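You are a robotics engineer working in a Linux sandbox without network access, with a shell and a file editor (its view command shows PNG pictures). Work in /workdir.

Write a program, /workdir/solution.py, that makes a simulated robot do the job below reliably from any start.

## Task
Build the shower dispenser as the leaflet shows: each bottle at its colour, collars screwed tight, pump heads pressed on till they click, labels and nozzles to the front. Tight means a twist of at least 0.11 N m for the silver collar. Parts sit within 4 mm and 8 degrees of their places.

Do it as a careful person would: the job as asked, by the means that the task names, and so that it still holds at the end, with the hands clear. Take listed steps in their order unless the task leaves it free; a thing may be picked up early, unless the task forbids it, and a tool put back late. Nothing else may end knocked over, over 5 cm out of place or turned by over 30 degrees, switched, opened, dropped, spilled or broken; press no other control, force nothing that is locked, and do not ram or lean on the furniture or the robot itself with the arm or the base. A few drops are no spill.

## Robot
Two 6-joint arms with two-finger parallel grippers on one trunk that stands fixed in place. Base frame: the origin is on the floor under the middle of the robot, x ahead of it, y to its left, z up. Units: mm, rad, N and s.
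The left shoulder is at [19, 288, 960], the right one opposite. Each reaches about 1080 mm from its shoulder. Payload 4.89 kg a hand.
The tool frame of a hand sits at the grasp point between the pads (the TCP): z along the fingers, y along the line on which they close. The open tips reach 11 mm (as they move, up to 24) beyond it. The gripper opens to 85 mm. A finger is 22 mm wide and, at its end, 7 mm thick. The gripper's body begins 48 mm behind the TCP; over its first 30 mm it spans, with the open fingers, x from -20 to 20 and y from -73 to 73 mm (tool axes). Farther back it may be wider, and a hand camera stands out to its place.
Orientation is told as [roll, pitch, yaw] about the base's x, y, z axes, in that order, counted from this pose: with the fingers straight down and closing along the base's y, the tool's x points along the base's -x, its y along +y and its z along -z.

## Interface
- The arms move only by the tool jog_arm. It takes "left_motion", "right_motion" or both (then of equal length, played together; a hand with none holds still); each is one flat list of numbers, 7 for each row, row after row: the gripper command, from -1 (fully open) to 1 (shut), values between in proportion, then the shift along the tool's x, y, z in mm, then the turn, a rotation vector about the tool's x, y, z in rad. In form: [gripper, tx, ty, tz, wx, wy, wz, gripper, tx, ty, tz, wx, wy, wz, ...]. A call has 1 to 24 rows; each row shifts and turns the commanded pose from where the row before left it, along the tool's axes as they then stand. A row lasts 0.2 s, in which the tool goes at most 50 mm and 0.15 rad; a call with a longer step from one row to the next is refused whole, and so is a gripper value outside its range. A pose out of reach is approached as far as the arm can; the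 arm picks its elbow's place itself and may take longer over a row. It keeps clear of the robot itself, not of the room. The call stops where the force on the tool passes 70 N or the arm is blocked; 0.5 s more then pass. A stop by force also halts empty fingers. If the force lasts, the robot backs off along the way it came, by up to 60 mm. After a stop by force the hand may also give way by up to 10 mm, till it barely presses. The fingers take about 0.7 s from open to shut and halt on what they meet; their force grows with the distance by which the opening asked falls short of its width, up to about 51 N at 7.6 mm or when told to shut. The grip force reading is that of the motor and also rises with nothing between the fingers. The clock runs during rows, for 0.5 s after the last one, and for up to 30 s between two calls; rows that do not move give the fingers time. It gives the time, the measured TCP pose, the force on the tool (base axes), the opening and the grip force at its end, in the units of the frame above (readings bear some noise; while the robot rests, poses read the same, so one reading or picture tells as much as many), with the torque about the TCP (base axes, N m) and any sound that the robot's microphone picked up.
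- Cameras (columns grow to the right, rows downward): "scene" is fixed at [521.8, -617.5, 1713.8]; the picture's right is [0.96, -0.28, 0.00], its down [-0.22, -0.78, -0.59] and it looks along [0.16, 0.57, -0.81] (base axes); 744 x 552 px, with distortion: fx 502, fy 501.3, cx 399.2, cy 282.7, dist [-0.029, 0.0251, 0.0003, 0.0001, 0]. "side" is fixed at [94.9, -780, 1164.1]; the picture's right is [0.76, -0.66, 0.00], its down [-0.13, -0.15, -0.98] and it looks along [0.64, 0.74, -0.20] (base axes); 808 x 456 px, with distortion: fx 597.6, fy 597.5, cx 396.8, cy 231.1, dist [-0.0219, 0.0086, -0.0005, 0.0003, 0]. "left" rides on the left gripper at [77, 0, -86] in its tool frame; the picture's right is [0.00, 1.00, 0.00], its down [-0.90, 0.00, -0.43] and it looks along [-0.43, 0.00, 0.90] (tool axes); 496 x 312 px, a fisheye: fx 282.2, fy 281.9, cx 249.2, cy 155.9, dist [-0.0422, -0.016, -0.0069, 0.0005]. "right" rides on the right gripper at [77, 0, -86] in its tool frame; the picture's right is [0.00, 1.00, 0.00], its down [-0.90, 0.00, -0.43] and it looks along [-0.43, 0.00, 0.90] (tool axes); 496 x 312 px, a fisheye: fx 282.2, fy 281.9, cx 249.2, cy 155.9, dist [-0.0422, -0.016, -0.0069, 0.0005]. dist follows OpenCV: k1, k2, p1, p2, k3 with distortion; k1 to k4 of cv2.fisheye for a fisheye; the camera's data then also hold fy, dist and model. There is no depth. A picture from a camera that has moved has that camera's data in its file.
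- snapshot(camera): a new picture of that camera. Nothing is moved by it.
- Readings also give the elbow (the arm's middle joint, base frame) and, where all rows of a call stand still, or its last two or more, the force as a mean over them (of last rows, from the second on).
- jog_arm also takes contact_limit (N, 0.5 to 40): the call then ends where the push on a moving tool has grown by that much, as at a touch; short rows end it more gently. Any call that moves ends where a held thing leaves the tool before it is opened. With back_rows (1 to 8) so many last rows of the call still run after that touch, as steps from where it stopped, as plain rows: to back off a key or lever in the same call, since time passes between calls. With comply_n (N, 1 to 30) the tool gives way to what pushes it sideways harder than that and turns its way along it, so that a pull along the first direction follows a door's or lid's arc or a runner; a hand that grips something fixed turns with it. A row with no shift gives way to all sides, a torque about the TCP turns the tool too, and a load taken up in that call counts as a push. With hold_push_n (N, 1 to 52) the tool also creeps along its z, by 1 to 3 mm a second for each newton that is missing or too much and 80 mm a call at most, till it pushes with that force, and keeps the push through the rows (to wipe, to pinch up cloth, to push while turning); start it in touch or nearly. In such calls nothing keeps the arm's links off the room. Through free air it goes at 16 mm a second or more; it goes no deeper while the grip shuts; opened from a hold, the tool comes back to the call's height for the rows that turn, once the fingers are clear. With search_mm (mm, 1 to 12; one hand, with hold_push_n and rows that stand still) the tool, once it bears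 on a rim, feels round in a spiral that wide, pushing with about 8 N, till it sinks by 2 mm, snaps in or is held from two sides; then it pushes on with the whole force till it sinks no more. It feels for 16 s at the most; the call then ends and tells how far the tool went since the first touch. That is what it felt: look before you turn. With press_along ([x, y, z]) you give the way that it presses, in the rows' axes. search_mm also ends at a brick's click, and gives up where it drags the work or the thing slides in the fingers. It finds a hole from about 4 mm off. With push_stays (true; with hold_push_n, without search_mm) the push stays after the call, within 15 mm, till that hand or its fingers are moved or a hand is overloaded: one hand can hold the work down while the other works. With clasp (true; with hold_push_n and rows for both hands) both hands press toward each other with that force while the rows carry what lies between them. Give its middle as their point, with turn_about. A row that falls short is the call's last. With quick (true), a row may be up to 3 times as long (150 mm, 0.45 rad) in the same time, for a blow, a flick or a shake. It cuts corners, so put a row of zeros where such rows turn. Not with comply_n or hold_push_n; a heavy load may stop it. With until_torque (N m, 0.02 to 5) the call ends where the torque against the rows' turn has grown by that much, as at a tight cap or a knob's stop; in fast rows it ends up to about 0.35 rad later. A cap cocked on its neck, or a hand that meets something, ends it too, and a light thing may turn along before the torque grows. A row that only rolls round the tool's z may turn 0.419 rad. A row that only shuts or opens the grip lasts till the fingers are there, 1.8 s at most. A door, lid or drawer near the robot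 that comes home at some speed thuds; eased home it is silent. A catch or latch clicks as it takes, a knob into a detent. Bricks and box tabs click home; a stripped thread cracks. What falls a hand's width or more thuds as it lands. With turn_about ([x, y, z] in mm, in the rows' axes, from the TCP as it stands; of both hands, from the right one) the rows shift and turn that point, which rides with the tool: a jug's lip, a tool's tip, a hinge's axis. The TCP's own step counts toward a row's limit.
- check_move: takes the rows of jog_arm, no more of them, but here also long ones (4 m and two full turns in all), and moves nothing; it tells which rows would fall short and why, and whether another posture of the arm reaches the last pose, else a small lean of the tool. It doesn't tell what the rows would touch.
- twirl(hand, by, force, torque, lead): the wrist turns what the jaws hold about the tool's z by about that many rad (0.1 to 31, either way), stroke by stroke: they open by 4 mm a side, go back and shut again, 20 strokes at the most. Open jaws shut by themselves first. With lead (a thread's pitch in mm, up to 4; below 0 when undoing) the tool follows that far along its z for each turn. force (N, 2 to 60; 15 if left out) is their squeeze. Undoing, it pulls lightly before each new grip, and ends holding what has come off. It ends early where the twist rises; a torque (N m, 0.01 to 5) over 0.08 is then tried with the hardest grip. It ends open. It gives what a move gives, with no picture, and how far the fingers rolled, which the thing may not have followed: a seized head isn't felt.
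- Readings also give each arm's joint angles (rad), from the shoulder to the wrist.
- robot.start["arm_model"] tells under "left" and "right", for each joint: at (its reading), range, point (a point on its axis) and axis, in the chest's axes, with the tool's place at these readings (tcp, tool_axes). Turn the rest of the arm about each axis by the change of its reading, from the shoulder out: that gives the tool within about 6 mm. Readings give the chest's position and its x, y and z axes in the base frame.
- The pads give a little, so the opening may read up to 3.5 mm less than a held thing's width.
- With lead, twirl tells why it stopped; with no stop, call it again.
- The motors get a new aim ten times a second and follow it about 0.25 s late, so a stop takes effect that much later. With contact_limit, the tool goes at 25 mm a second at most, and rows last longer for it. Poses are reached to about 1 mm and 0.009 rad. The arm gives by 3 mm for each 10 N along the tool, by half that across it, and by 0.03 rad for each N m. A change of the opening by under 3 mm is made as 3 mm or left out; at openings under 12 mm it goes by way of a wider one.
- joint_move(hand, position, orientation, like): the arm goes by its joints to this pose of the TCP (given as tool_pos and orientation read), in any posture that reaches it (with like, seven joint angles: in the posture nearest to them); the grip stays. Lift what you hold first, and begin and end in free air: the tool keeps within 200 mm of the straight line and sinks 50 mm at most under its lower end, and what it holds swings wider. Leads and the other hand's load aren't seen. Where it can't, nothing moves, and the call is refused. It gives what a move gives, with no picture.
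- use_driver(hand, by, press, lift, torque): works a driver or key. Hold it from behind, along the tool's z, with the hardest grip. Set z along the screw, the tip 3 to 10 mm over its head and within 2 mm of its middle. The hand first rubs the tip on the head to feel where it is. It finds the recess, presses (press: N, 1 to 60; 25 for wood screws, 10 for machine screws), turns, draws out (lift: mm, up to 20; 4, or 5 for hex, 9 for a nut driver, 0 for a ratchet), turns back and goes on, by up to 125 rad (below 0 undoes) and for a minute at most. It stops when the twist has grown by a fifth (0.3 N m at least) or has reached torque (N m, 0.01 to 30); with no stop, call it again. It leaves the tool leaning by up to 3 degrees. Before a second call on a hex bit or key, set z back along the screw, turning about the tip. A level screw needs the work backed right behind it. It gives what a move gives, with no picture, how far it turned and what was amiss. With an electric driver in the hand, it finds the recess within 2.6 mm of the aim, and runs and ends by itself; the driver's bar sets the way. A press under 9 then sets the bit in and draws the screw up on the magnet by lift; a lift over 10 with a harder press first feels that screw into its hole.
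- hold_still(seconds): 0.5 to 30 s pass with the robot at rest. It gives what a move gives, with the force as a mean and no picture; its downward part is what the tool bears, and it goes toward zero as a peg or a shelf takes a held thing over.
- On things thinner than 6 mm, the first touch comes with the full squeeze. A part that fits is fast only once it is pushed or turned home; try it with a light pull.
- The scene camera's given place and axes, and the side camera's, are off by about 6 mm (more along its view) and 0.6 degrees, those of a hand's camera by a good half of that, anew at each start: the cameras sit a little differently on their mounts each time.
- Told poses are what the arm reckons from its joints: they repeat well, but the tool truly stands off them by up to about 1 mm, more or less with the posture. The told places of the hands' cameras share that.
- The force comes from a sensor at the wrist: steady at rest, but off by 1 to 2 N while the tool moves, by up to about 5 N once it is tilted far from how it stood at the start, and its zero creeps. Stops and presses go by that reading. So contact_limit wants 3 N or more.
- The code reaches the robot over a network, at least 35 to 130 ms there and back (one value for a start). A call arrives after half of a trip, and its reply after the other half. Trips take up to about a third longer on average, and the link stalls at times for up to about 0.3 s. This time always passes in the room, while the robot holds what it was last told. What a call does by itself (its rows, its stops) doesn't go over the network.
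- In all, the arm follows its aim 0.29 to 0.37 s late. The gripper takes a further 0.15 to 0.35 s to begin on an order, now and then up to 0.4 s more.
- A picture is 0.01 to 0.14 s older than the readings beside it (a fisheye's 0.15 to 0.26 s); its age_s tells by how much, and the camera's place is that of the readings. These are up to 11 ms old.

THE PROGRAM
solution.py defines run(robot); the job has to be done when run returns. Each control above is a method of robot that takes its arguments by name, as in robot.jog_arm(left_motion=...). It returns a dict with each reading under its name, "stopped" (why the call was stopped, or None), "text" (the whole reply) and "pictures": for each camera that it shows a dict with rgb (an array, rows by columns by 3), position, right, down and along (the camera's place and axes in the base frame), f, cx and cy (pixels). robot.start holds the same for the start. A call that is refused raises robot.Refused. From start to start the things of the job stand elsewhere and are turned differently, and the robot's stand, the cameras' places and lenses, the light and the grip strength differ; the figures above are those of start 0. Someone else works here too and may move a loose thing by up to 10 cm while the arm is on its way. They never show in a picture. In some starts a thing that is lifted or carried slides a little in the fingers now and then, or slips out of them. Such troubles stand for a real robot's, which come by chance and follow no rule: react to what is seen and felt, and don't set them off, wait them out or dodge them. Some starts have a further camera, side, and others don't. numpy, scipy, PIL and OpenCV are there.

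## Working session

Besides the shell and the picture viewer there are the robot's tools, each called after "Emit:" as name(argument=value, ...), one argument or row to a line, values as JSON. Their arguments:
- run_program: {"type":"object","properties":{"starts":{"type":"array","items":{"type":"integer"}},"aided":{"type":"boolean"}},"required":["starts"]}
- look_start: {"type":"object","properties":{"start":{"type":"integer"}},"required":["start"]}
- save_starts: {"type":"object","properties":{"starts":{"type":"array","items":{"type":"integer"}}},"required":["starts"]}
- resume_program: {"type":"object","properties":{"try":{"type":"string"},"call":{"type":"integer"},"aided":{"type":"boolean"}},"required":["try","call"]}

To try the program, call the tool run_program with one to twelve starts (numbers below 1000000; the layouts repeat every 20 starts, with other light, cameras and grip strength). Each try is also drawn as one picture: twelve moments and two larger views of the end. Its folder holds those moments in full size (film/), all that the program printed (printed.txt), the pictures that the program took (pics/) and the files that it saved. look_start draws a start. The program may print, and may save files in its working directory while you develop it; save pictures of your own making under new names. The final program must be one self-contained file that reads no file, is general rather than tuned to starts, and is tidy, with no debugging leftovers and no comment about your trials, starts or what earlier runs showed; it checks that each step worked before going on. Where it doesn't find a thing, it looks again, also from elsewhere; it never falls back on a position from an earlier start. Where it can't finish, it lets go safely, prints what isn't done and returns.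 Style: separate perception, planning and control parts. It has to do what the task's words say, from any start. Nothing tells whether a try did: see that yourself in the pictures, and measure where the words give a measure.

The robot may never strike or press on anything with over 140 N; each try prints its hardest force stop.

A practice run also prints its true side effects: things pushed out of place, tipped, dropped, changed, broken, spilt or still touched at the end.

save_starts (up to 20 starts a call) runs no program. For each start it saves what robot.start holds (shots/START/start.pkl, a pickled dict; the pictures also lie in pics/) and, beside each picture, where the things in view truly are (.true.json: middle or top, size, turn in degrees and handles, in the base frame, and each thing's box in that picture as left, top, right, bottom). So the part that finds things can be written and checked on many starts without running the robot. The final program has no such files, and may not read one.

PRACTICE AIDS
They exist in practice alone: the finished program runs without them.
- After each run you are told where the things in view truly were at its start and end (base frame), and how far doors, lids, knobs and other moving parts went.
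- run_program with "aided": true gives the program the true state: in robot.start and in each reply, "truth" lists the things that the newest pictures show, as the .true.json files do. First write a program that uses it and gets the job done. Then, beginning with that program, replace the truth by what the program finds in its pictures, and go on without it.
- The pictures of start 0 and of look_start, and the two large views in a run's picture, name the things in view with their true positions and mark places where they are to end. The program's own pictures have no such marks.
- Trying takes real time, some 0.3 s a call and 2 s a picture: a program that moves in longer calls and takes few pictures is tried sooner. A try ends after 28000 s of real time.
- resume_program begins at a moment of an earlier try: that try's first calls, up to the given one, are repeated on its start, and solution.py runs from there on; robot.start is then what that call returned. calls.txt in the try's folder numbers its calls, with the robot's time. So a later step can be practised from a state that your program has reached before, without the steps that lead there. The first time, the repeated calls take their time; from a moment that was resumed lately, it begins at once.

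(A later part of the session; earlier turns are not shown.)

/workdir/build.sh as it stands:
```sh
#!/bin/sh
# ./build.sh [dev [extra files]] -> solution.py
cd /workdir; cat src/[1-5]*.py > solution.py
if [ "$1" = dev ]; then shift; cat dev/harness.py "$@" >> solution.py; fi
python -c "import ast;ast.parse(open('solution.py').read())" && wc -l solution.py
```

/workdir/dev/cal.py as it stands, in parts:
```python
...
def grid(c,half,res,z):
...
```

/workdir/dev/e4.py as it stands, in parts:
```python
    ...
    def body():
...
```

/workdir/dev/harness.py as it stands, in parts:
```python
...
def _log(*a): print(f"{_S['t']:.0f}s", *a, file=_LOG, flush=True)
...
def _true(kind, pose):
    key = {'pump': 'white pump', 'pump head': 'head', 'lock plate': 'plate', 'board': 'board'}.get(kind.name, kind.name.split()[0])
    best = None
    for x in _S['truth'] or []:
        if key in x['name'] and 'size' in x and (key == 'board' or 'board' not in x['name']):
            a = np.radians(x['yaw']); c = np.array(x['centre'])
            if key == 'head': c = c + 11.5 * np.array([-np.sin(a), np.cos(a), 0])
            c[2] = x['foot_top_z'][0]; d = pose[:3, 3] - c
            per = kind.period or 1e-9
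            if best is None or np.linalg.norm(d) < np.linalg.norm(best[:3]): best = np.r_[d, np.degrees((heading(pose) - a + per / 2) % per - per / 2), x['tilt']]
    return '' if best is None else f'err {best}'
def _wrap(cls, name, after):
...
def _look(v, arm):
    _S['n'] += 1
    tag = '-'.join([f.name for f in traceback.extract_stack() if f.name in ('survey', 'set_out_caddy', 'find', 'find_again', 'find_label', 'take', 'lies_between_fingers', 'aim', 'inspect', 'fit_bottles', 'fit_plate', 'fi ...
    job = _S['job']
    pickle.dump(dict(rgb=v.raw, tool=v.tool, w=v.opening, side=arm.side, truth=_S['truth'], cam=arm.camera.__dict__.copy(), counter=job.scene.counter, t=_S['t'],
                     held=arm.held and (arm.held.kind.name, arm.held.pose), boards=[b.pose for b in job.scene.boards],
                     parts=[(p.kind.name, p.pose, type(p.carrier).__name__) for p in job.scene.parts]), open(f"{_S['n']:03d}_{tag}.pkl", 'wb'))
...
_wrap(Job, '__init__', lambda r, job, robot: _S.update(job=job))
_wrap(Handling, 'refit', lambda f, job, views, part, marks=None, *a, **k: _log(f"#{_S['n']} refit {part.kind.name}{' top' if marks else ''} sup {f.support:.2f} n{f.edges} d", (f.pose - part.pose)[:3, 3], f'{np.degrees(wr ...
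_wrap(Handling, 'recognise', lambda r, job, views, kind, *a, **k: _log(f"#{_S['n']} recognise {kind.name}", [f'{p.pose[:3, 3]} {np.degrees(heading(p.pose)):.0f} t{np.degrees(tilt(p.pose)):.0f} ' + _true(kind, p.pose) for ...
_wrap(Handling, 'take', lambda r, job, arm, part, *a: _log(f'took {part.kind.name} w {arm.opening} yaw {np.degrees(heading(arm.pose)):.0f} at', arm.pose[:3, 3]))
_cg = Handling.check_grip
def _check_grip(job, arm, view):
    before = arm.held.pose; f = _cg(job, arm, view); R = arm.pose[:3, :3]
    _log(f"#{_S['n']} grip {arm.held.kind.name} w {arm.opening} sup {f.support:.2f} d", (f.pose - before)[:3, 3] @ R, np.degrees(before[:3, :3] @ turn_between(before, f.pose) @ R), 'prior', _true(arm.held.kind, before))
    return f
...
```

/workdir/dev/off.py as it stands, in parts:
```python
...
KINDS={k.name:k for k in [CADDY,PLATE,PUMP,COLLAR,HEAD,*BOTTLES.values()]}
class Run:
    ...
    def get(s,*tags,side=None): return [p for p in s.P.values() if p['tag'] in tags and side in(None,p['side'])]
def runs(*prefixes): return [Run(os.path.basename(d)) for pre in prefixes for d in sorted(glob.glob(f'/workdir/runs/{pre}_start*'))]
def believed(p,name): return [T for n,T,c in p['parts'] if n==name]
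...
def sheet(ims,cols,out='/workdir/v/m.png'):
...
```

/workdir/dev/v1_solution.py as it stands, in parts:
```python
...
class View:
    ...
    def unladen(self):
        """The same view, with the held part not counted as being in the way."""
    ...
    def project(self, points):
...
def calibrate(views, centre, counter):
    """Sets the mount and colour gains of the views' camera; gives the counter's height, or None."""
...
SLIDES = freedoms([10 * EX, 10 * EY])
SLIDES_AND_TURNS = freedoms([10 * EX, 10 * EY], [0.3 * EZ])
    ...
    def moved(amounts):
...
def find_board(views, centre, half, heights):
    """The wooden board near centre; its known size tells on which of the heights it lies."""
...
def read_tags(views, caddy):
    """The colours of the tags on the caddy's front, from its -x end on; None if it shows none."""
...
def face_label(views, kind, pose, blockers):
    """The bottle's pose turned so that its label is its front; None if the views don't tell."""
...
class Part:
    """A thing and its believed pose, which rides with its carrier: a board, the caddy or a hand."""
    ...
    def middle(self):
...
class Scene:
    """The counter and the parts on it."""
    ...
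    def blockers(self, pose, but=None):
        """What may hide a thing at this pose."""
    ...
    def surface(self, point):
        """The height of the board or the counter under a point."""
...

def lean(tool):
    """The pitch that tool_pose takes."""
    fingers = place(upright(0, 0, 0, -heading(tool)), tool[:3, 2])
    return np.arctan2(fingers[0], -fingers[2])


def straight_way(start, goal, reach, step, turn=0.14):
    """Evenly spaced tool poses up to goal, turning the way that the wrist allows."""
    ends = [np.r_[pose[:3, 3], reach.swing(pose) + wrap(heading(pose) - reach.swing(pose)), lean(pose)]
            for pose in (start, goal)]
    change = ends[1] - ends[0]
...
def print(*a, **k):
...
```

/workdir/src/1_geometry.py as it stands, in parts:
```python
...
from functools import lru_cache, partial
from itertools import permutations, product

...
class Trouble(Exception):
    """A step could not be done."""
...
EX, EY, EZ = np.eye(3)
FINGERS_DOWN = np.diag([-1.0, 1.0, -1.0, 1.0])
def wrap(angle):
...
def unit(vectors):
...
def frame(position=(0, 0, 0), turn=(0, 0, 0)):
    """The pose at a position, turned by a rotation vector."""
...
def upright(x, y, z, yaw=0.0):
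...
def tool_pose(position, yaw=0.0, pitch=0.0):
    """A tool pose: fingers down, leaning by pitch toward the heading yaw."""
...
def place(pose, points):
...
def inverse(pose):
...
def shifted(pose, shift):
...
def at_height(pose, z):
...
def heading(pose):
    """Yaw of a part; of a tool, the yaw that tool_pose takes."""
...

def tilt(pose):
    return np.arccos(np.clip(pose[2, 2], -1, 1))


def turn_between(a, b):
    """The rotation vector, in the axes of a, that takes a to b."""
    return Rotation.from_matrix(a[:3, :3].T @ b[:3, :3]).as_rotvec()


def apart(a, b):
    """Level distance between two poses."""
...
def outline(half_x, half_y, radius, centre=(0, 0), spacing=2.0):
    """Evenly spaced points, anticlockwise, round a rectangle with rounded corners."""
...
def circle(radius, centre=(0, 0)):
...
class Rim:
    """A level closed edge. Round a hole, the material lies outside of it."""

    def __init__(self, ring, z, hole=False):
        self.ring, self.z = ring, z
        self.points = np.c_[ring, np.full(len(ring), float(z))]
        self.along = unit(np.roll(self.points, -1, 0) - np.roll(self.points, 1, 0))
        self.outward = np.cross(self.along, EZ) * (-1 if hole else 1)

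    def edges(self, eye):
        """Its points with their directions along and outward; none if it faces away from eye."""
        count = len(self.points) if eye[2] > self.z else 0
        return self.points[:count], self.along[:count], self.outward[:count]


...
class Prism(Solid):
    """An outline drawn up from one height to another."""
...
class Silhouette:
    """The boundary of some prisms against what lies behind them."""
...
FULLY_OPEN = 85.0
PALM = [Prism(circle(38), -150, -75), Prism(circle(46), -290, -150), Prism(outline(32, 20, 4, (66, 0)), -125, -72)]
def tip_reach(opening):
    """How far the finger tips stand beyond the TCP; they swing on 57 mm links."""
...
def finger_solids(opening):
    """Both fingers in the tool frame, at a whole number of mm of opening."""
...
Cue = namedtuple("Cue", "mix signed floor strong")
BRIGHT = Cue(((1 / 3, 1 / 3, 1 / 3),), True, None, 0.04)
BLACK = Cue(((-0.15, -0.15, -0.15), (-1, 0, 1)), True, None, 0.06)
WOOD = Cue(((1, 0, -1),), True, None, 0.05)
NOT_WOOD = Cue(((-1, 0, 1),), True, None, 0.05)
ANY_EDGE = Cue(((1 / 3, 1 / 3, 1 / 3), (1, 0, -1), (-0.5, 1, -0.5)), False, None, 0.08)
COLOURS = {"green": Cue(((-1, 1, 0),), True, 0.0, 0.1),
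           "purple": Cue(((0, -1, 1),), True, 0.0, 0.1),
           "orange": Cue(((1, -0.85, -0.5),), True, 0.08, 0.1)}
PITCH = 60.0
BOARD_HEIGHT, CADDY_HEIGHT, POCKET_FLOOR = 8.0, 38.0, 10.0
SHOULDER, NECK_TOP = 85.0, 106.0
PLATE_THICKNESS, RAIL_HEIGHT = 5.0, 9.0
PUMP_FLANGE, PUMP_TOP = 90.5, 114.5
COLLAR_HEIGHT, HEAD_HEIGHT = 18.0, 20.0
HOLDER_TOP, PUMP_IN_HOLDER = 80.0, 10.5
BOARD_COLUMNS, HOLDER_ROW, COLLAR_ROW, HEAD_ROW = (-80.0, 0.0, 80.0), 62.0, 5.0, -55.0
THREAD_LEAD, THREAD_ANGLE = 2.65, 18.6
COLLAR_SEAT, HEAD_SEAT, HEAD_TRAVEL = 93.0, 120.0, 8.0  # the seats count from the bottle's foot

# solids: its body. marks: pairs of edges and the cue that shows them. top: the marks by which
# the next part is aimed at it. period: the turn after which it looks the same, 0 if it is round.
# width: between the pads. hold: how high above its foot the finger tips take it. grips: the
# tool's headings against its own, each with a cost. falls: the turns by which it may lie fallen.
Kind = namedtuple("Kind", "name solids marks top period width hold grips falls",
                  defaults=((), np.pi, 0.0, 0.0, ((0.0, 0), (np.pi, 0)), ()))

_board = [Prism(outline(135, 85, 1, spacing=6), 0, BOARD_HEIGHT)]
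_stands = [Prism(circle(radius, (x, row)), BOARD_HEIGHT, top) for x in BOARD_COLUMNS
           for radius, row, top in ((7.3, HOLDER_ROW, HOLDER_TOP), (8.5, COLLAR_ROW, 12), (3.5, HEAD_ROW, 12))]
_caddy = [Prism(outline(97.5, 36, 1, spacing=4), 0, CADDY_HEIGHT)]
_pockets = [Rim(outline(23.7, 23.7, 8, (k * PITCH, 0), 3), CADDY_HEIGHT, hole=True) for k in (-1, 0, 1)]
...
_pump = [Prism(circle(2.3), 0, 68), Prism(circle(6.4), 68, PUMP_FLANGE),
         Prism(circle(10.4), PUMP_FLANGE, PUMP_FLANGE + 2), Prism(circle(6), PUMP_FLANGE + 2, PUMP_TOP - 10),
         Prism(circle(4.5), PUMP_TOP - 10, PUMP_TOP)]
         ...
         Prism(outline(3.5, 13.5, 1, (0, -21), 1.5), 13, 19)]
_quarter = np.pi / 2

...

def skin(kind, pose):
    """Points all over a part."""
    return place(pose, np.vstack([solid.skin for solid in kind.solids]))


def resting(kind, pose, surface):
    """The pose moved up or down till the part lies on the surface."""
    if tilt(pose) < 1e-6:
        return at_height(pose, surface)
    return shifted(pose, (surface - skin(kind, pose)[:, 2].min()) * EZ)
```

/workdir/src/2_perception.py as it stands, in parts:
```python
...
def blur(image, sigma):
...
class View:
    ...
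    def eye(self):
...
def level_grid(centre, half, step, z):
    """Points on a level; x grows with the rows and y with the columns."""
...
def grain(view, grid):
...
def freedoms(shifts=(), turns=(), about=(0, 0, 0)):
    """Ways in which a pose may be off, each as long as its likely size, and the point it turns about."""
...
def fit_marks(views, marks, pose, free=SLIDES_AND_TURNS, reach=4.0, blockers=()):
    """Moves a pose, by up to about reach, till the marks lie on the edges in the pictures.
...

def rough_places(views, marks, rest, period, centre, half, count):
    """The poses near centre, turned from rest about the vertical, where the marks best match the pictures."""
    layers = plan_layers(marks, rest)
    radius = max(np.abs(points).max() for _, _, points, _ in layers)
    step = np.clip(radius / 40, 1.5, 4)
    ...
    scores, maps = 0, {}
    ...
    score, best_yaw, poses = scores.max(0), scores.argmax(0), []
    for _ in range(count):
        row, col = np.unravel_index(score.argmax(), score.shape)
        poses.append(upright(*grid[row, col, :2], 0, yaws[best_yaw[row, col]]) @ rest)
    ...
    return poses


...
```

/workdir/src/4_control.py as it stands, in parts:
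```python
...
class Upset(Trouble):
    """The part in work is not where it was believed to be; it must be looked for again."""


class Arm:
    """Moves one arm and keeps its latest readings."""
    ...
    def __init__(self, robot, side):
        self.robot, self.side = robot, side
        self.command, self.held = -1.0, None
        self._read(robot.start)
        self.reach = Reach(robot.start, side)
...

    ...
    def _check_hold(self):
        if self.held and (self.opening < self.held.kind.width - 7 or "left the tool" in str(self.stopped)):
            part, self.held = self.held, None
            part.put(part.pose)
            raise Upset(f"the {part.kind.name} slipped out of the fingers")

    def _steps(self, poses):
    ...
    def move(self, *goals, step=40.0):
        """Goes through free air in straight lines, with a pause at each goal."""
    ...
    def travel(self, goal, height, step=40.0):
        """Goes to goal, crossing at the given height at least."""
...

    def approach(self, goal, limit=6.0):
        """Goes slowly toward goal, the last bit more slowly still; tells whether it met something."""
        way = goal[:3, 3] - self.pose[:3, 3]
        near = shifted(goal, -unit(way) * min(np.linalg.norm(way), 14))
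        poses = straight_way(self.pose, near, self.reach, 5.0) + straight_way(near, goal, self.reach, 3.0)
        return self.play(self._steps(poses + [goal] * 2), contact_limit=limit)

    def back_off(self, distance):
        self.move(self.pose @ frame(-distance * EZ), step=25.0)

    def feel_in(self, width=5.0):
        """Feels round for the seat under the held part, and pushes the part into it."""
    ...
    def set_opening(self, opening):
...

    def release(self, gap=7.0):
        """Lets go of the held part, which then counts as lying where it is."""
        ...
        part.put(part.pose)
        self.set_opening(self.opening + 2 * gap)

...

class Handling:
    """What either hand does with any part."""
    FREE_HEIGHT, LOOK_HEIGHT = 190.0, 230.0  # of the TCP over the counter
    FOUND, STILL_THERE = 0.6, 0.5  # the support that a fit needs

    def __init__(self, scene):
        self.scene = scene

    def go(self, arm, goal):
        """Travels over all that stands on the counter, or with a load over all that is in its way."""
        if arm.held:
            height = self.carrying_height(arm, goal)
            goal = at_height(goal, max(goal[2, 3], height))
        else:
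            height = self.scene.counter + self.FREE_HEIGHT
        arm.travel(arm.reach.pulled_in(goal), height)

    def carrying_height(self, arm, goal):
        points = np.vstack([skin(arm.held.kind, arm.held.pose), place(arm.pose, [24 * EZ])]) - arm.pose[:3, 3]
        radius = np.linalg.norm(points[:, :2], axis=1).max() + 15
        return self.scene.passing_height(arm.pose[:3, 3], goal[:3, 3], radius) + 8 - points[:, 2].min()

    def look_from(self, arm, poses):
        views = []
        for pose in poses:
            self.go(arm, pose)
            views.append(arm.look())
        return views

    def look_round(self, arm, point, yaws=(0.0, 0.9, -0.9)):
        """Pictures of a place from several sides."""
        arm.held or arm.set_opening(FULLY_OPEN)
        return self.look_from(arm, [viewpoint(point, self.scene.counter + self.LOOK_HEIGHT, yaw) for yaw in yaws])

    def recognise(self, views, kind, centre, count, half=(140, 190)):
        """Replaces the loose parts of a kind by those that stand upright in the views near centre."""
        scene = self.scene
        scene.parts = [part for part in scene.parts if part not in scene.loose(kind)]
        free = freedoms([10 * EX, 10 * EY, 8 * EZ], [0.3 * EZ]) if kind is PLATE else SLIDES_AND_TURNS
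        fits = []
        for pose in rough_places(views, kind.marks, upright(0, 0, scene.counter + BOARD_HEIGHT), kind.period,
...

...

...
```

View /workdir/v/m.png

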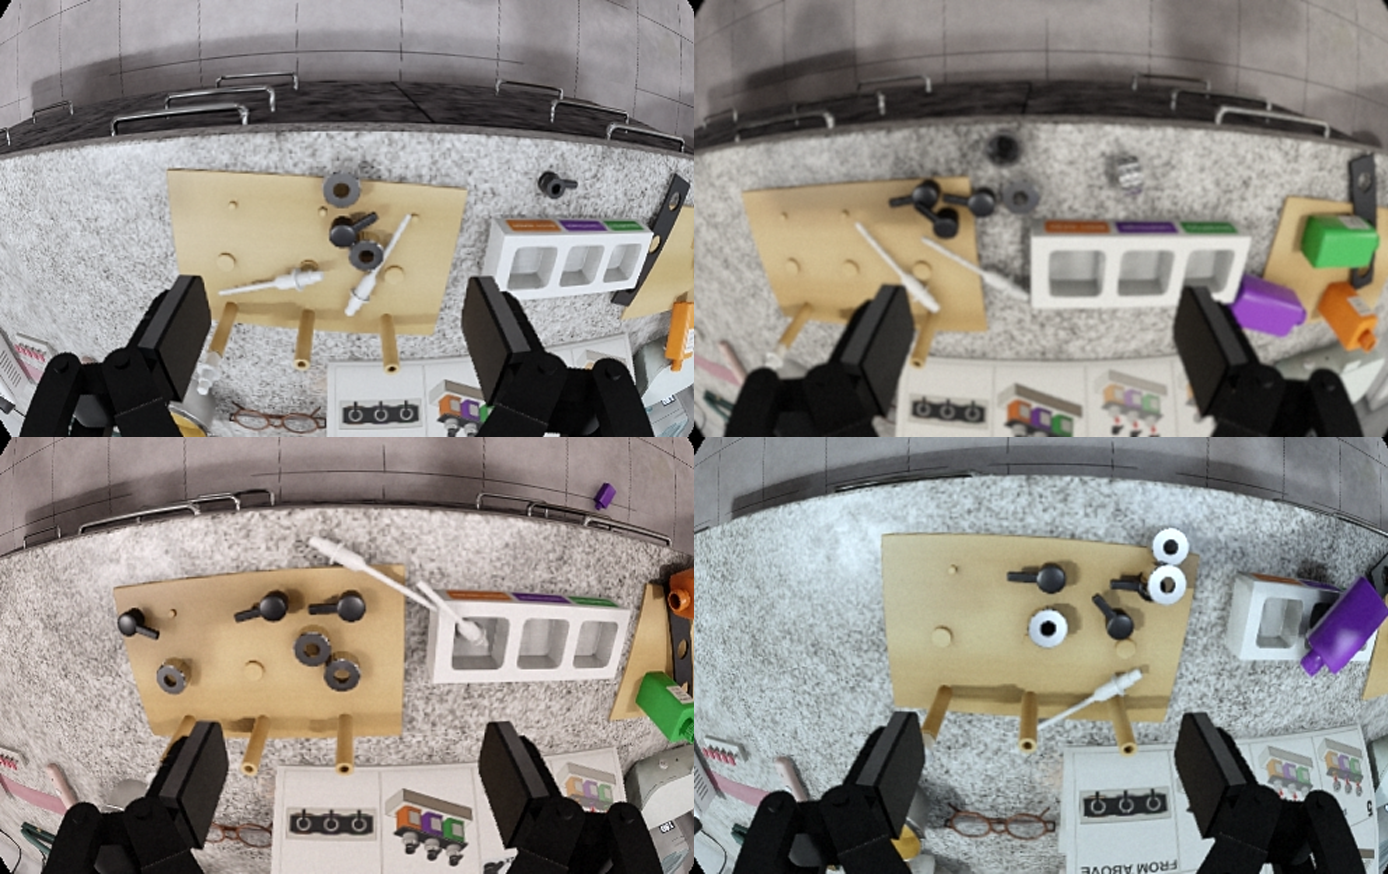

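```bash
cd /workdir && for s in 51 52; do grep -E -B2 "RAISED" runs/010_start$s/log.txt | sed -E 's/ +/ /g' | grep -v -E "^--|DROP|TROUBLE" | cut -c1-130; grep "recognise pump head\|recognise collar" runs/010_start$s/log.txt | sed -E 's/ +/ /g' | cut -c1-260; done
```

```text
221s #36 recognise pump head ['[ 572.8 -226.6 846.3] 168 t0 err [-0.6 -0.4 0.3 0.6 0. ]', '[581.9 -46.7 846.3] 2 t0 err [-0.7 -0.2
228s #37 refit pump head sup 0.14 n101 d [0.6 0.6 0. ] 4.7 err [-18.3 23.6 0.3 14.3 0. ]
228s take RAISED Upset('the pump head is not where it was')
294s #48 refit pump head sup 0.12 n109 d [-3.2 -0.2 0. ] -11.4 err [-22.1 22.8 0.3 -1.9 0. ]
294s take RAISED Upset('the pump head is not where it was')
302s #49 refit collar sup 0.77 n90 d [-0.4 0.8 0. ] -0.7 err [-0.5 1.1 0.3 0. 0. ]
308s take RAISED Upset('the collar could not be taken')
342s #55 refit pump head sup 0.13 n121 d [ 2. -1.3 0. ] -2.0 err [-16.8 21.8 0.3 7.6 0. ]
342s take RAISED Upset('the pump head is not where it was')
350s #56 refit collar sup 0.79 n90 d [-0.1 -0.2 0. ] 0.4 err [-1.6 0.9 0.3 0. 0. ]
355s take RAISED Upset('the collar could not be taken')
221s #36 recognise collar ['[ 644.9 -134.6 846.3] 2 t0 err [-1.1 0.4 0.3 -0. 0. ]', '[641.9 -54.7 846.3] 2 t0 err [-0.1 0.3 0.3 -0. 0. ]', '[ 647.9 -214.3 846.3] 2 t0 err [-1.1 -0.3 0.3 0. 0. ]']
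221s #36 recognise pump head ['[ 572.8 -226.6 846.3] 168 t0 err [-0.6 -0.4 0.3 0.6 0. ]', '[581.9 -46.7 846.3] 2 t0 err [-0.7 -0.2 0.3 0.5 0. ]', '[ 581.4 -108.8 846.3] 14 t0 err [0.1 0.1 0.3 0.1 0. ]']
306s #52 refit pump head sup 0.91 n126 d [-0.1 0.1 0. ] -0.0 err [ 0.1 0.6 -0.8 -0.5 0. ]
311s take RAISED Upset('the pump head could not be taken')
377s #63 refit pump head sup 0.72 n125 d [-0.5 0.1 0. ] 0.6 err [-0.4 0.7 -0.8 0. 0. ]
381s take RAISED Upset('the pump head could not be taken')
210s #36 recognise collar ['[ 649.7 -126.9 845.2] 2 t0 err [-0.3 0.1 -0.8 0. 0. ]', '[ 631. -183.7 845.2] 1 t0 err [-1. 0.3 -0.8 -0. 0. ]', '[ 639.8 -286.6 845.2] 1 t0 err [-0.2 0.4 -0.8 0. 0. ]']
210s #36 recognise pump head ['[ 566.8 -293.4 845.2] -106 t0 err [-0.3 -0.4 -0.8 -0.8 0. ]', '[ 590.8 -113. 845.2] -3 t0 err [ 0. -0.5 -0.8 0.5 0. ]', '[ 586. -193.1 845.2] -4 t0 err [ 0.2 -0.6 -0.8 0.2 0. ]']
```

```bash
cd /workdir && cat > /tmp/a.py <<'E'
exec(open('/workdir/dev/off.py').read())
ims=[]
def crop(p,c,h=34,sc=3):
    u=p['v'].project(np.array(c,float)); a=np.pad(p['rgb'][...,::-1],((h,h),(h,h),(0,0)))
    x,y=np.round(u).astype(int); return cv2.resize(a[y:y+2*h,x:x+2*h],None,fx=sc,fy=sc,interpolation=cv2.INTER_CUBIC)
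R={r.name[-2:]:r for r in runs('010')}
for s,c in (('47',(472,-94,847)),('47',(493,5,854)),('47',(513,-82,847)),('47',(517,-125,848)),('46',(546,-4,848)),('46',(548,-209,855))):
    n=max(R[s].P)
    for k in (2,1,0): ims.append(crop(R[s][n-k],c))
sheet(ims,6)
E
python /tmp/a.py
```

```text
(no output)
```

View /workdir/v/m.png

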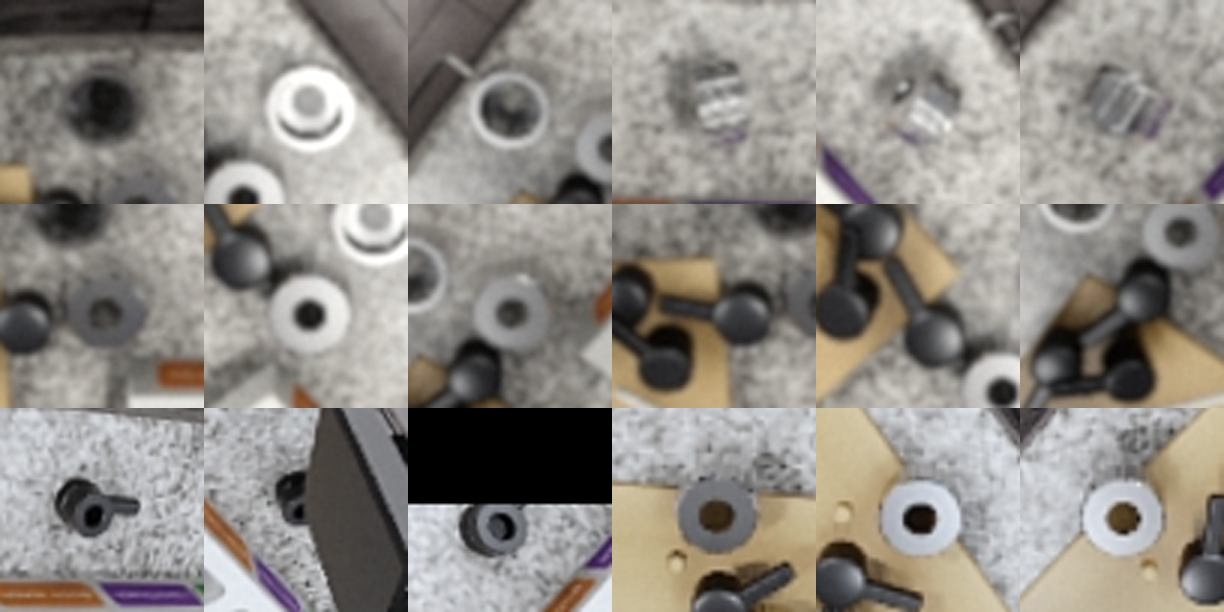

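```bash
cd /workdir && python - <<'E'
p='src/1_geometry.py'; s=open(p).read()
s=s.replace('''    """A level closed edge. Round a hole, the material lies outside of it."""

    def __init__(self, ring, z, hole=False):
        self.ring, self.z = ring, z''','''    """A level closed edge, facing up or down. Round a hole, the material lies outside of it."""

    def __init__(self, ring, z, hole=False, down=False):
        self.ring, self.z, self.down = ring, z, down''')
s=s.replace("count = len(self.points) if eye[2] > self.z else 0","count = len(self.points) if (eye[2] < self.z) == self.down else 0")
a=s.index("# solids: its body."); b=s.index("_board = [Prism")
s=s[:a]+'''# solids: its body. marks: pairs of edges and the cue that shows them. top: the marks by which
# the next part is aimed at it. period: the turn after which it looks the same, 0 if it is round.
# width: between the pads. hold: how high above its foot the finger tips take it. grips: the
# tool's headings against its own, each with a cost. strays: how it may lie away from its place.
# pinch: where, and how wide, it is taken when it has fallen.
Kind = namedtuple("Kind", "name solids marks top period width hold grips strays pinch",
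                  defaults=((), np.pi, 0.0, 0.0, ((0.0, 0), (np.pi, 0)), (), None))
Look = namedtuple("Look", "turn period marks")
Pinch = namedtuple("Pinch", "point width")

'''+s[b:]
a=s.index("_quarter = np.pi / 2"); b=s.index("def skin(kind, pose):")
s=s[:a]+'''_collar_foot = [Rim(circle(15.6), 0, down=True), Rim(circle(12.3), 0, hole=True, down=True)]
_head_marks = [(Silhouette(_head), BLACK), (Rim(circle(4.8), 0, hole=True, down=True), FAINT)]
_quarter, _full = np.pi / 2, 2 * np.pi


def _marks(edges, cue):
    return [(edge, cue) for edge in edges]


def _bottle_kind(colour):
    marks = [(Silhouette(_bottle), COLOURS[colour]), _mouth]
    return Kind(colour + " bottle", _bottle, marks, [_mouth], period=_quarter, width=45.0, hold=62.0,
                strays=[Look(_quarter * EX, _full, marks[:1])], pinch=Pinch((0, 0, 55), 45.0))


BOARD = Kind("board", [], [(Silhouette(_board), WOOD)])
PUMP_BOARD = BOARD._replace(solids=_stands)
CADDY = Kind("caddy", _caddy, _marks([_caddy[0].high] + _pockets, BRIGHT), width=72.0, hold=14.5)
BOTTLES = {colour: _bottle_kind(colour) for colour in COLOURS}
PLATE = Kind("lock plate", _plate, _marks([Silhouette(_plate)] + _plate_holes, ANY_EDGE), width=40.0, hold=-1.4)
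PUMP = Kind("pump", _pump, [], [(Silhouette(_pump[2:]), BRIGHT)], period=0, width=12.0, hold=95.0,
            grips=[(_quarter, 0)], strays=[Look(1.49 * EX, _full, [(Silhouette(_pump), BRIGHT)])],
            pinch=Pinch((0, 0, 101), 12.0))
COLLAR = Kind("collar", _collar, _marks(_collar_top, NOT_WOOD), _marks(_collar_top, ANY_EDGE), period=0,
              width=32.0, hold=2.7, grips=[(_quarter, 0)],
              strays=[Look(0 * EX, 0, _marks(_collar_top, ANY_EDGE)), Look(np.pi * EX, 0, _marks(_collar_foot, ANY_EDGE)),
                      Look(_quarter * EX, _full, _marks([Silhouette(_collar), *_collar_top, *_collar_foot], ANY_EDGE))],
              pinch=Pinch((0, 0, 9), 32.0))
HEAD = Kind("pump head", _head, _head_marks, period=_full, width=22.6, hold=3.0,
            grips=[(side * _quarter + skew, 10 * abs(skew) + 4 * (side < 0)) for side in (1, -1) for skew in (0, -0.3, 0.3)],
            strays=[Look(turn * EY, _full, _head_marks) for turn in (np.pi, _quarter, -_quarter)],
            pinch=Pinch((0, -11.6, 16), 45.8))


'''+s[b:]
s=s.replace('''BLACK = Cue(''','''FAINT = BRIGHT._replace(strong=0.03)
BLACK = Cue(''')
s=s.replace('''def resting(kind, pose, surface):''','''def middle(kind, pose):
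    points = skin(kind, pose)
    return (points.min(0) + points.max(0)) / 2


def resting(kind, pose, surface):''')
open(p,'w').write(s)

p='src/2_perception.py'; s=open(p).read()
s=s.replace('''def rough_places(views, marks, rest, period, centre, half, count):
    """The poses near centre, turned from rest about the vertical, where the marks best match the pictures."""''','''def bare_stone(views, grid):
    """From 0 to 1, how well two views agree on the grain at each point: there nothing stands."""
    maps, agreement = [grain(view, grid) for view in views], np.zeros(grid.shape[:2], np.float32)
    for (first, _), (second, _) in combinations(maps, 2):
        shared = blur(first * second, 4.0) / np.sqrt((blur(first ** 2, 4.0) + 2e-5) * (blur(second ** 2, 4.0) + 2e-5))
        agreement = np.maximum(agreement, shared)
    unseen = sum(seen.astype(int) for _, seen in maps) < 2
    return np.maximum(np.clip((agreement - 0.3) / 0.4, 0, 1), unseen).astype(np.float32)


def rough_places(views, marks, rest, period, centre, half, count, ground=None):
    """The poses near centre, turned from rest about the vertical, where the marks best match the pictures.

    If the height of the ground is given, places where the bare stone shows are left out.
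    """''')
s=s.replace('''    for _ in range(count):
        row, col = np.unravel''','''    if ground is not None:
        bare = blur(bare_stone(views, level_grid(centre, np.add(half, radius), 1.0, ground)), 3.0)
        score *= 1 - cv2.resize(bare, score.shape[::-1])
    for _ in range(count):
        row, col = np.unravel''')
open(p,'w').write(s)
p='src/1_geometry.py'; s=open(p).read()
s=s.replace("import permutations, product","import combinations, permutations, product")
open(p,'w').write(s)
E
cat > dev/fallen.py <<'E'
exec(open('/workdir/dev/off.py').read())
KEY={'pump':'white pump','pump head':'head','lock plate':'plate'}
def cands(views,scene,kind,centre,half=(130,170),count=3):
    out=[]
    looks=([Look(0*EX,kind.period,kind.marks)] if kind.marks else [])+list(kind.strays)
    for li,look in enumerate(looks):
        rest=frame(turn=look.turn); rest=shifted(rest,-middle(kind,rest)*(1,1,0)); poses=[]
        for level in (scene.counter,scene.counter+BOARD_HEIGHT):
            for pose in rough_places(views,look.marks,resting(kind,rest,level),look.period,centre,half,count+1,scene.counter if kind is COLLAR else None):
                pose=resting(kind,pose,scene.surface(middle(kind,pose)))
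                if all(np.linalg.norm((pose-q)[:3,3])>6 for q in poses): poses.append(pose)
        for pose in poses:
            pivot=place(inverse(pose),middle(kind,pose))
            free=freedoms([10*EX,10*EY,3*EZ],[.3*EZ,.06*EX,.06*EY],pivot)
            f=fit_marks(views,look.marks,pose,free,8.0,scene.blockers(pose)); f=fit_marks(views,look.marks,f.pose,free,3.0,scene.blockers(pose))
            bare=bare_stone(views,level_grid(middle(kind,f.pose),(24,24),1.,scene.counter))[18:31,18:31].mean()
            out.append((f,li,bare))
    return sorted(out,key=lambda o:-o[0].support)
if __name__=='__main__':
  want=sys.argv[2:]
  for r in runs(sys.argv[1]):
    D=[(l.split('DROP ')[1].split(' [')[0],np.array(l.split('[')[1].split(']')[0].split(),float),int(l.split()[-1])) for l in open(f'/workdir/runs/{r.name}/log.txt') if 'DROP' in l]
    for name,to,n in D:
        if not any(name.endswith(w) for w in want): continue
        kind=KINDS[name]; p=r[n]; sc=Scene(); sc.counter=p['counter']; sc.boards=[Part(BOARD,p['boards'][0]),Part(PUMP_BOARD,p['boards'][1])]
        sc.parts=[Part(CADDY,believed(p,'caddy')[0])]
        T={}
        for k in (0,1,2):
            for x in r[n-k]['truth']:
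                if KEY.get(name,name.split()[0]) in x['name'] and 'size' in x and 'board' not in x['name'] and 830<x['centre'][2]<(900 if name=='pump' else 999): T[tuple(x['centre'])]=x
        t0=time.time(); C=cands([r[n-k]['v'] for k in (0,1,2)],sc,kind,to); s=''
        for c,x in T.items():
            near=[o for o in C if np.linalg.norm(middle(kind,o[0].pose)[:2]-c[:2])<16]
            s+=f" | t{x['tilt']}{'' if np.all(np.abs(np.array(c[:2])-to[:2])<(140,180)) else 'far'}: "+' '.join(f"L{li} {f.support:.2f} t{np.degrees(tilt(f.pose)):.0f} e{np.linalg.norm(middle(kind,f.pose)-c):.0f}"+(f" b{b:.1f}" if kind is COLLAR else '') for f,li,b in near[:2])
        false=[o for o in C if all(np.linalg.norm(middle(kind,o[0].pose)[:2]-c[:2])>=16 for c in T)]
        print(r.name[-2:],n,name.split()[-1],s,'| F',' '.join(f"L{li} {f.support:.2f} n{f.edges}"+(f" b{b:.1f}" if kind is COLLAR else '') for f,li,b in false[:2]),f'{time.time()-t0:.0f}s',flush=True)
E
(python dev/fallen.py 010 collar head > /tmp/o1 2>&1 &  python dev/fallen.py 010 pump bottle plate > /tmp/o2 2>&1; wait); cat /tmp/o1 /tmp/o2
```

```text
46 41 head  | t180: L1 0.97 t178 e1 L0 0.84 t5 e4 | t0far: L3 0.54 t92 e4 L2 0.45 t94 e8 | t0far:  | F L0 0.68 n320 L2 0.60 n183 6s
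46 46 collar  | t0: L0 0.91 t2 e2 b0.5 L1 0.89 t4 e3 b0.4 | t0far:  | F L3 0.79 n274 b0.1 L3 0.73 n652 b0.3 3s
46 56 head  | t180: L1 0.96 t178 e1 L0 0.80 t4 e4 | t0: L0 0.97 t2 e1 L3 0.57 t92 e4 | F L3 0.60 n178 L2 0.59 n215 6s
46 61 collar  | t0: L1 0.94 t5 e2 b0.3 L0 0.88 t3 e2 b0.3 | t0: L1 0.98 t2 e1 b0.6 L0 0.84 t5 e1 b0.7 | F L3 0.62 n537 b0.4 L2 0.59 n348 b0.4 4s
46 71 head  | t180far: L1 0.72 t178 e14 L0 0.66 t2 e7 | t0: L0 0.95 t4 e2 L1 0.67 t169 e5 | F L2 0.58 n312 L2 0.54 n139 6s
46 76 collar  | t0: L1 0.96 t4 e2 b0.2 L1 0.96 t5 e2 b0.2 | t0: L1 0.93 t7 e2 b0.2 L0 0.78 t4 e3 b0.2 | F L3 0.79 n449 b0.1 L3 0.79 n362 b0.0 3s
47 41 head  | t0: L0 0.92 t6 e3 L1 0.73 t168 e5 | t0: L0 0.87 t6 e1 L1 0.74 t167 e2 | t0far: L2 0.47 t95 e6 | F L0 0.57 n261 L3 0.47 n414 6s
47 46 collar  | t0: L1 0.72 t8 e2 b0.4 L2 0.56 t176 e2 b0.4 | t0: L2 0.86 t172 e1 b0.7 L1 0.85 t2 e2 b0.8 | t0far:  | F L3 0.75 n327 b0.0 L3 0.60 n318 b0.4 3s
47 56 head  | t0: L0 0.94 t7 e3 L1 0.70 t166 e7 | t0: L0 0.92 t7 e2 L1 0.70 t167 e3 | t0: L0 0.93 t5 e1 L1 0.68 t169 e2 | F L3 0.48 n411 L3 0.46 n409 6s
47 61 collar  | t0: L1 0.70 t6 e2 b0.4 L2 0.52 t173 e2 b0.4 | t180: L1 0.58 t9 e11 b0.6 | t0far:  | F L3 0.76 n374 b0.0 L3 0.72 n352 b1.0 3s
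47 71 head  | t0: L0 0.84 t6 e3 L1 0.68 t169 e9 | t14: L0 0.83 t8 e3 L1 0.61 t176 e4 | t0: L0 0.82 t2 e2 L1 0.63 t171 e10 | F L2 0.51 n307 L3 0.49 n411 6s
47 76 collar  | t0: L1 0.77 t7 e2 b0.2 L2 0.61 t175 e1 b0.1 | t180: L2 0.59 t164 e3 b0.4 L1 0.51 t4 e5 b0.5 | t90:  | F L3 0.74 n285 b0.1 L3 0.71 n325 b0.3 3s
51 42 collar  | t0: L1 0.98 t2 e1 b0.0 L0 0.97 t2 e2 b0.0 | t0: L1 0.96 t4 e2 b0.0 L0 0.95 t1 e2 b0.0 | t0: L1 0.99 t1 e2 b0.3 L0 0.93 t1 e2 b0.3 | F L3 0.83 n418 b0.0 L3 0.74 n393 b0.0 3s
52 41 head  | t0: L0 0.94 t2 e2 L1 0.73 t172 e2 | t0: L0 0.90 t2 e2 L1 0.71 t171 e3 | t0: L0 0.96 t2 e2 L1 0.69 t170 e8 | F L2 0.51 n362 L3 0.51 n451 6s
52 46 collar  | t25: L1 0.86 t9 e4 b0.0 L2 0.65 t167 e2 b0.0 | t0: L1 0.96 t4 e2 b0.1 L0 0.89 t4 e3 b0.1 | t0far:  | F L3 0.78 n387 b0.1 L3 0.71 n436 b0.2 3s
52 57 collar  | t25: L1 0.77 t5 e4 b0.0 L2 0.63 t168 e2 b0.0 | t3: L1 0.53 t2 e32 b0.1 L2 0.51 t159 e16 b0.3 | t0far:  | F L3 0.86 n344 b0.0 L3 0.83 n319 b0.1 3s
52 68 collar  | t0: L1 0.86 t4 e1 b0.0 L2 0.75 t170 e3 b0.0 | t4: L0 0.59 t6 e2 b0.1 L2 0.58 t160 e7 b0.4 | t12: L1 0.98 t6 e2 b0.2 L0 0.76 t10 e2 b0.2 | F L2 0.60 n348 b0.4 L3 0.59 n613 b0.3 3s
46 23 plate  | t23: L0 0.66 t21 e7 L0 0.51 t19 e20 | F L0 0.67 n883 L0 0.50 n962 3s
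46 28 bottle  | t90: L1 0.81 t90 e4 L1 0.81 t90 e4 | F L1 0.63 n587 L1 0.29 n578 6s
46 33 bottle  | F L1 0.18 n329 L0 0.11 n365 6s
46 51 pump  | t85: L0 0.77 t86 e2 | F L0 0.58 n309 L0 0.53 n303 3s
46 66 pump  | t85: L0 0.77 t86 e2 | t81: L0 0.73 t79 e3 L0 0.73 t79 e3 | F L0 0.46 n476 L0 0.42 n426 3s
47 23 plate  | t170: L0 0.94 t9 e1 | F L0 0.67 n932 L0 0.66 n907 3s
47 28 bottle  | t82: L1 0.76 t84 e2 L0 0.31 t9 e22 | F L1 0.59 n593 L1 0.40 n613 6s
47 33 bottle  | t80: L1 0.89 t80 e5 L1 0.40 t87 e14 | F L1 0.71 n564 L0 0.32 n550 6s
47 51 pump  | t85: L0 0.78 t87 e3 | F L0 0.42 n544 L0 0.38 n468 3s
47 66 pump  | t85: L0 0.77 t86 e4 | t91: L0 0.79 t92 e2 | F L0 0.44 n72 L0 0.00 n0 3s
51 23 plate  | t106:  | F L0 0.63 n776 L0 0.62 n1029 3s
51 28 bottle  | F L1 0.17 n310 L1 0.16 n309 6s
51 33 bottle  | t80: L1 0.84 t83 e4 L0 0.26 t2 e30 | F L1 0.65 n601 L0 0.35 n623 6s
51 47 pump  | t101: L0 0.74 t102 e2 | F L0 0.41 n438 L0 0.00 n0 3s
51 54 pump  | t100: L0 0.73 t101 e2 | t118:  | F L0 0.72 n111 L0 0.54 n573 3s
52 23 plate  | t10: L0 0.88 t10 e2 | F L0 0.45 n932 L0 0.45 n779 2s
52 28 bottle  | t90: L1 0.79 t92 e6 | F L1 0.60 n612 L0 0.38 n602 5s
52 33 bottle  | t104: L1 0.45 t77 e16 L0 0.34 t14 e30 | F L0 0.25 n346 L1 0.23 n268 5s
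52 51 pump  | t84: L0 0.80 t82 e3 | F L0 0.51 n281 L0 0.49 n306 3s
52 62 pump  | t84: L0 0.70 t84 e5 | F L0 0.62 n21 L0 0.46 n260 3s
```

```bash
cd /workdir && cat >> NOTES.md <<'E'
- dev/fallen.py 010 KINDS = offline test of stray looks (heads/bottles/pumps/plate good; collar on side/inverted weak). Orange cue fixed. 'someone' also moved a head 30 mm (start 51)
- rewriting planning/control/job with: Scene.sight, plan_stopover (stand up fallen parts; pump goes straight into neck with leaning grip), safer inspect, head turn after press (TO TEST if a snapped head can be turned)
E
python - <<'E'
p='src/1_geometry.py'; s=open(p).read()
s=s.replace('''_caddy = [Prism(''','''_rails = [Prism(outline(2.5, 22, 1, (x, RAIL_ROW)), BOARD_HEIGHT, BOARD_HEIGHT + RAIL_HEIGHT) for x in (-30, 30)]
_caddy = [Prism(''',1)
s=s.replace("PLATE_THICKNESS, RAIL_HEIGHT = 5.0, 9.0","PLATE_THICKNESS, RAIL_HEIGHT, RAIL_ROW = 5.0, 9.0, -50.0")
s=s.replace("PUMP_BOARD = BOARD._replace(solids=_stands)","BOTTLE_BOARD, PUMP_BOARD = BOARD._replace(solids=_rails), BOARD._replace(solids=_stands)")
s=s.replace("for skew in (0, -0.3, 0.3)]","for skew in (0, -0.25, 0.25, -0.5, 0.5)]")
s=s.replace('''            grips=[(side * _quarter + skew, 10 * abs(skew) + 4 * (side < 0)) for side in (1, -1) for skew in (0, -0.25, 0.25, -0.5, 0.5)],''','''            grips=[(side * _quarter + skew, 10 * abs(skew) + 4 * (side < 0))
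                   for side in (1, -1) for skew in (0, -0.25, 0.25, -0.5, 0.5)],''')
s=s.replace('''def resting(kind, pose, surface):
    """The pose moved up or down till the part lies on the surface."""
    if tilt(pose) < 1e-6:
        return at_height(pose, surface)
    return shifted(pose, (surface - skin(kind, pose)[:, 2].min()) * EZ)
''','''def resting(kind, pose, surface):
    """The pose moved up or down till the part lies on the surface."""
    if tilt(pose) < 1e-6:
        return at_height(pose, surface)
    return shifted(pose, (surface - skin(kind, pose)[:, 2].min()) * EZ)


def gap_to(solids, pose, points):
    """About how far each point lies outside of the solids at this pose; below zero inside."""
    points = place(inverse(pose), points)
    return np.min([solid.gap(points) for solid in solids], axis=0)


def levelled(pose):
    return upright(*pose[:3, 3], heading(pose))
''')
s=s.replace('''def turn_between(a, b):''','''def lean(tool):
    """The angle between a tool's fingers and straight down."""
    return np.pi - tilt(tool)


def backed(tool, distance):
    return tool @ frame(-distance * EZ)


def turn_between(a, b):''')
open(p,'w').write(s)
E
cat > src/3_planning.py <<'E'


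# ======================================================================================
# Perception: what is believed to be where
# ======================================================================================

class Part:
    """A thing and its believed pose, which rides with its carrier: a board, the caddy or a hand."""

    def __init__(self, kind, local, carrier=None, marks=None):
        self.kind, self.local, self.carrier, self.marks = kind, local, carrier, marks or kind.marks

    @property
    def pose(self):
        return self.carrier.pose @ self.local if self.carrier else self.local

    def put(self, pose, carrier=None):
        self.local, self.carrier = inverse(carrier.pose) @ pose if carrier else pose, carrier

    @property
    def middle(self):
        return middle(self.kind, self.pose)


class Scene:
    """The counter and the parts on it."""
    FOUND = 0.6  # the support that a fit needs

    def __init__(self):
        self.counter, self.caddy = None, None
        self.boards, self.parts = [], []
        self.misses = []  # tool poses at which a grasp came to nothing

    def loose(self, kind):
        """The parts of a kind that are neither held nor built in."""
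        return [part for part in self.parts if part.kind is kind and (part.carrier is None or part.carrier in self.boards)]

    def standing(self, but=None):
        """All that has a body and is not in a hand."""
        return [part for part in self.boards + self.parts
                if part is not but and part.kind.solids and (part.carrier is None or isinstance(part.carrier, Part))]

    def blockers(self, pose, but=None):
        """What may hide a thing at this pose."""
        return [(part.kind.solids, part.pose) for part in self.standing(but) if apart(part.pose, pose) < 130]

    def obstacles(self, but=None):
        return np.vstack([skin(part.kind, part.pose) for part in self.standing(but)] + [np.zeros((1, 3))])

    def surface(self, points):
        """The height of the board or the counter under each point."""
        on_board = np.any([np.all(np.abs(place(inverse(board.pose), points)[..., :2]) < (135, 85), axis=-1)
                           for board in self.boards], axis=0)
        return self.counter + BOARD_HEIGHT * on_board

    def passing_height(self, start, goal, radius):
        """The top of all that stands within radius of the straight way between two points."""
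        points, way = self.obstacles(), (goal - start)[:2]
        share = np.clip((points[:, :2] - start[:2]) @ way / (way @ way + 1e-9), 0, 1)
        near = np.linalg.norm(points[:, :2] - start[:2] - share[:, None] * way, axis=1) < radius
        return points[near, 2].max(initial=self.counter + BOARD_HEIGHT)

    def taken_up(self, kind, pose):
        """Tells whether a known part already fills the room that this one would need."""
        points = skin(kind, pose)
        return any(np.mean(gap_to(part.kind.solids, part.pose, points) < 0) > 0.15
                   or gap_to(kind.solids, pose, part.middle[None]).min() < 3
                   for part in self.standing() if part not in self.boards)

    def refit(self, views, part, marks=None, free=SLIDES_AND_TURNS, reach=4.0):
        return fit_marks(views, marks or part.marks, part.pose, free, reach, self.blockers(part.pose, part))

    def sight_upright(self, views, kind, centre, count, half=(140, 190)):
        """Adds the parts of a kind, up to count, that the views show standing on a board near centre."""
        free = freedoms([10 * EX, 10 * EY, 8 * EZ], [0.3 * EZ]) if kind is PLATE else SLIDES_AND_TURNS
        rest, fits, added = upright(0, 0, self.counter + BOARD_HEIGHT), [], []
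        for pose in rough_places(views, kind.marks, rest, kind.period, centre, half, count + 2):
            pose = at_height(pose, self.surface(pose[:3, 3]) + RAIL_HEIGHT / 2 * (kind is PLATE))
            fits.append(fit_marks(views, kind.marks, pose, free, 6.0, self.blockers(pose)))
        for fit in sorted(fits, key=lambda fit: -fit.support):
            if fit.support > self.FOUND and fit.edges > 60 and len(added) < count and not self.taken_up(kind, fit.pose):
                added.append(Part(kind, fit.pose))
                self.parts.append(added[-1])
        return added

    def sight_stray(self, views, kind, centre, half, count):
        """The likeliest unknown parts of a kind near centre, however they lie; they are not added."""
        found = []
        for look in [Look(0 * EX, kind.period, kind.marks)] * bool(kind.marks) + list(kind.strays):
            for pose in self._rough_strays(views, kind, look, centre, half, count + 2):
                fit = self._fit_stray(views, kind, look, pose)
                if fit.support > self.FOUND and fit.edges > 90 and not self.taken_up(kind, fit.pose):
                    found.append((fit.support - 0.1 * (tilt(fit.pose) > 1) * (kind is COLLAR),
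                                  Part(kind, fit.pose, marks=look.marks)))
        parts = []
        for _, part in sorted(found, key=lambda entry: -entry[0]):
            if all(np.linalg.norm(part.middle - other.middle) > 25 for other in parts):
                parts.append(part)
        return parts[:count]

    def _rough_strays(self, views, kind, look, centre, half, count):
        rest, poses = frame(turn=look.turn), []
        rest = shifted(rest, -middle(kind, rest))
        for level in (self.counter, self.counter + BOARD_HEIGHT):
            for pose in rough_places(views, look.marks, resting(kind, rest, level), look.period, centre, half, count,
                                     self.counter if kind is COLLAR else None):
                pose = resting(kind, pose, self.surface(middle(kind, pose)))
                if all(apart(pose, other) > 6 for other in poses):
                    poses.append(pose)
        return poses

    def _fit_stray(self, views, kind, look, pose):
        """Fits all of a part's pose; what then stands about upright is fitted as standing so."""
        blockers = self.blockers(pose)
        free = freedoms([10 * EX, 10 * EY, 3 * EZ], [0.3 * EZ, 0.06 * EX, 0.06 * EY], middle(kind, np.eye(4)))
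        for reach in (8.0, 3.0):
            fit = fit_marks(views, look.marks, pose, free, reach, blockers)
            pose = fit.pose
        if tilt(pose) < 0.17 and kind is not PLATE:
            pose = at_height(levelled(pose), self.surface(pose[:3, 3]))
            return max(fit, fit_marks(views, look.marks, pose, blockers=blockers),
                       key=lambda fit: fit.support + 0.12 * (tilt(fit.pose) < 1e-6))
        return fit


# ======================================================================================
# Planning: reach and ways
# ======================================================================================

class Reach:
    """What an arm can get to, with its elbow up."""
    ARM, AHEAD, ASIDE, TOOL, ROLL = 817.0, 100.0, 134.0, 242.0, 3.05

    def __init__(self, start, side):
        shoulder = start["arm_model"][side]["point"][0]
        self.base = np.array(start["chest position"]) + np.array(shoulder) @ np.array(start["chest axes"])
        self.outward = np.sign(shoulder[1])

    def swing(self, tool):
        """The heading of the arm's plane."""
        wrist = place(tool, -self.TOOL * EZ) - self.base
        return np.arctan2(wrist[1], wrist[0]) + np.arcsin(self.outward * self.ASIDE / max(np.hypot(*wrist[:2]), 150))

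    def _wrist(self, tool):
        """Where the forearm ends, and the direction in which the wrist goes on from there."""
        across = place(upright(0, 0, 0, self.swing(tool)), EY)
        ahead = unit(np.cross(tool[:3, 2], across))
        return place(tool, -self.TOOL * EZ) + self.outward * self.ASIDE * across - self.AHEAD * ahead, ahead

    def spare(self, tool):
        """By how much the arm is longer than it needs to be."""
        return self.ARM - np.linalg.norm(self._wrist(tool)[0] - self.base)

    def lowest_joint(self, tool):
        return min(self._wrist(tool)[0][2], place(tool, -self.TOOL * EZ)[2])

    def roll(self, tool):
        """How far the last joint stands from its middle, anticlockwise as seen from behind the hand."""
        ahead = self._wrist(tool)[1]
        return np.arctan2(-ahead @ tool[:3, 1], -ahead @ tool[:3, 0])

    def covers(self, tool):
        return self.spare(tool) > 3 and abs(self.roll(tool)) < self.ROLL - 0.1

    def pulled_in(self, tool):
        """The pose, drawn toward the shoulder as far as it must be to be reached with ease."""
        inward = unit((self.base - tool[:3, 3]) * (1, 1, 0))
        return next((pose for pose in (shifted(tool, d * inward) for d in range(0, 400, 3)) if self.spare(pose) > 8), tool)


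def straight_way(start, goal, reach, step, turn=0.14):
    """Evenly spaced tool poses up to goal, turning the way that the wrist allows."""
    ends = []
    for pose in (start, goal):
        yaw, *leans = Rotation.from_matrix((pose @ FINGERS_DOWN)[:3, :3]).as_euler("ZXY")
        middle_yaw = yaw - reach.roll(pose)
        ends.append(np.r_[pose[:3, 3], wrap(middle_yaw) + reach.roll(pose), leans])
    change = ends[1] - ends[0]
    count = int(max(np.linalg.norm(change[:3]) / step, np.linalg.norm(change[3:]) / turn)) + 1
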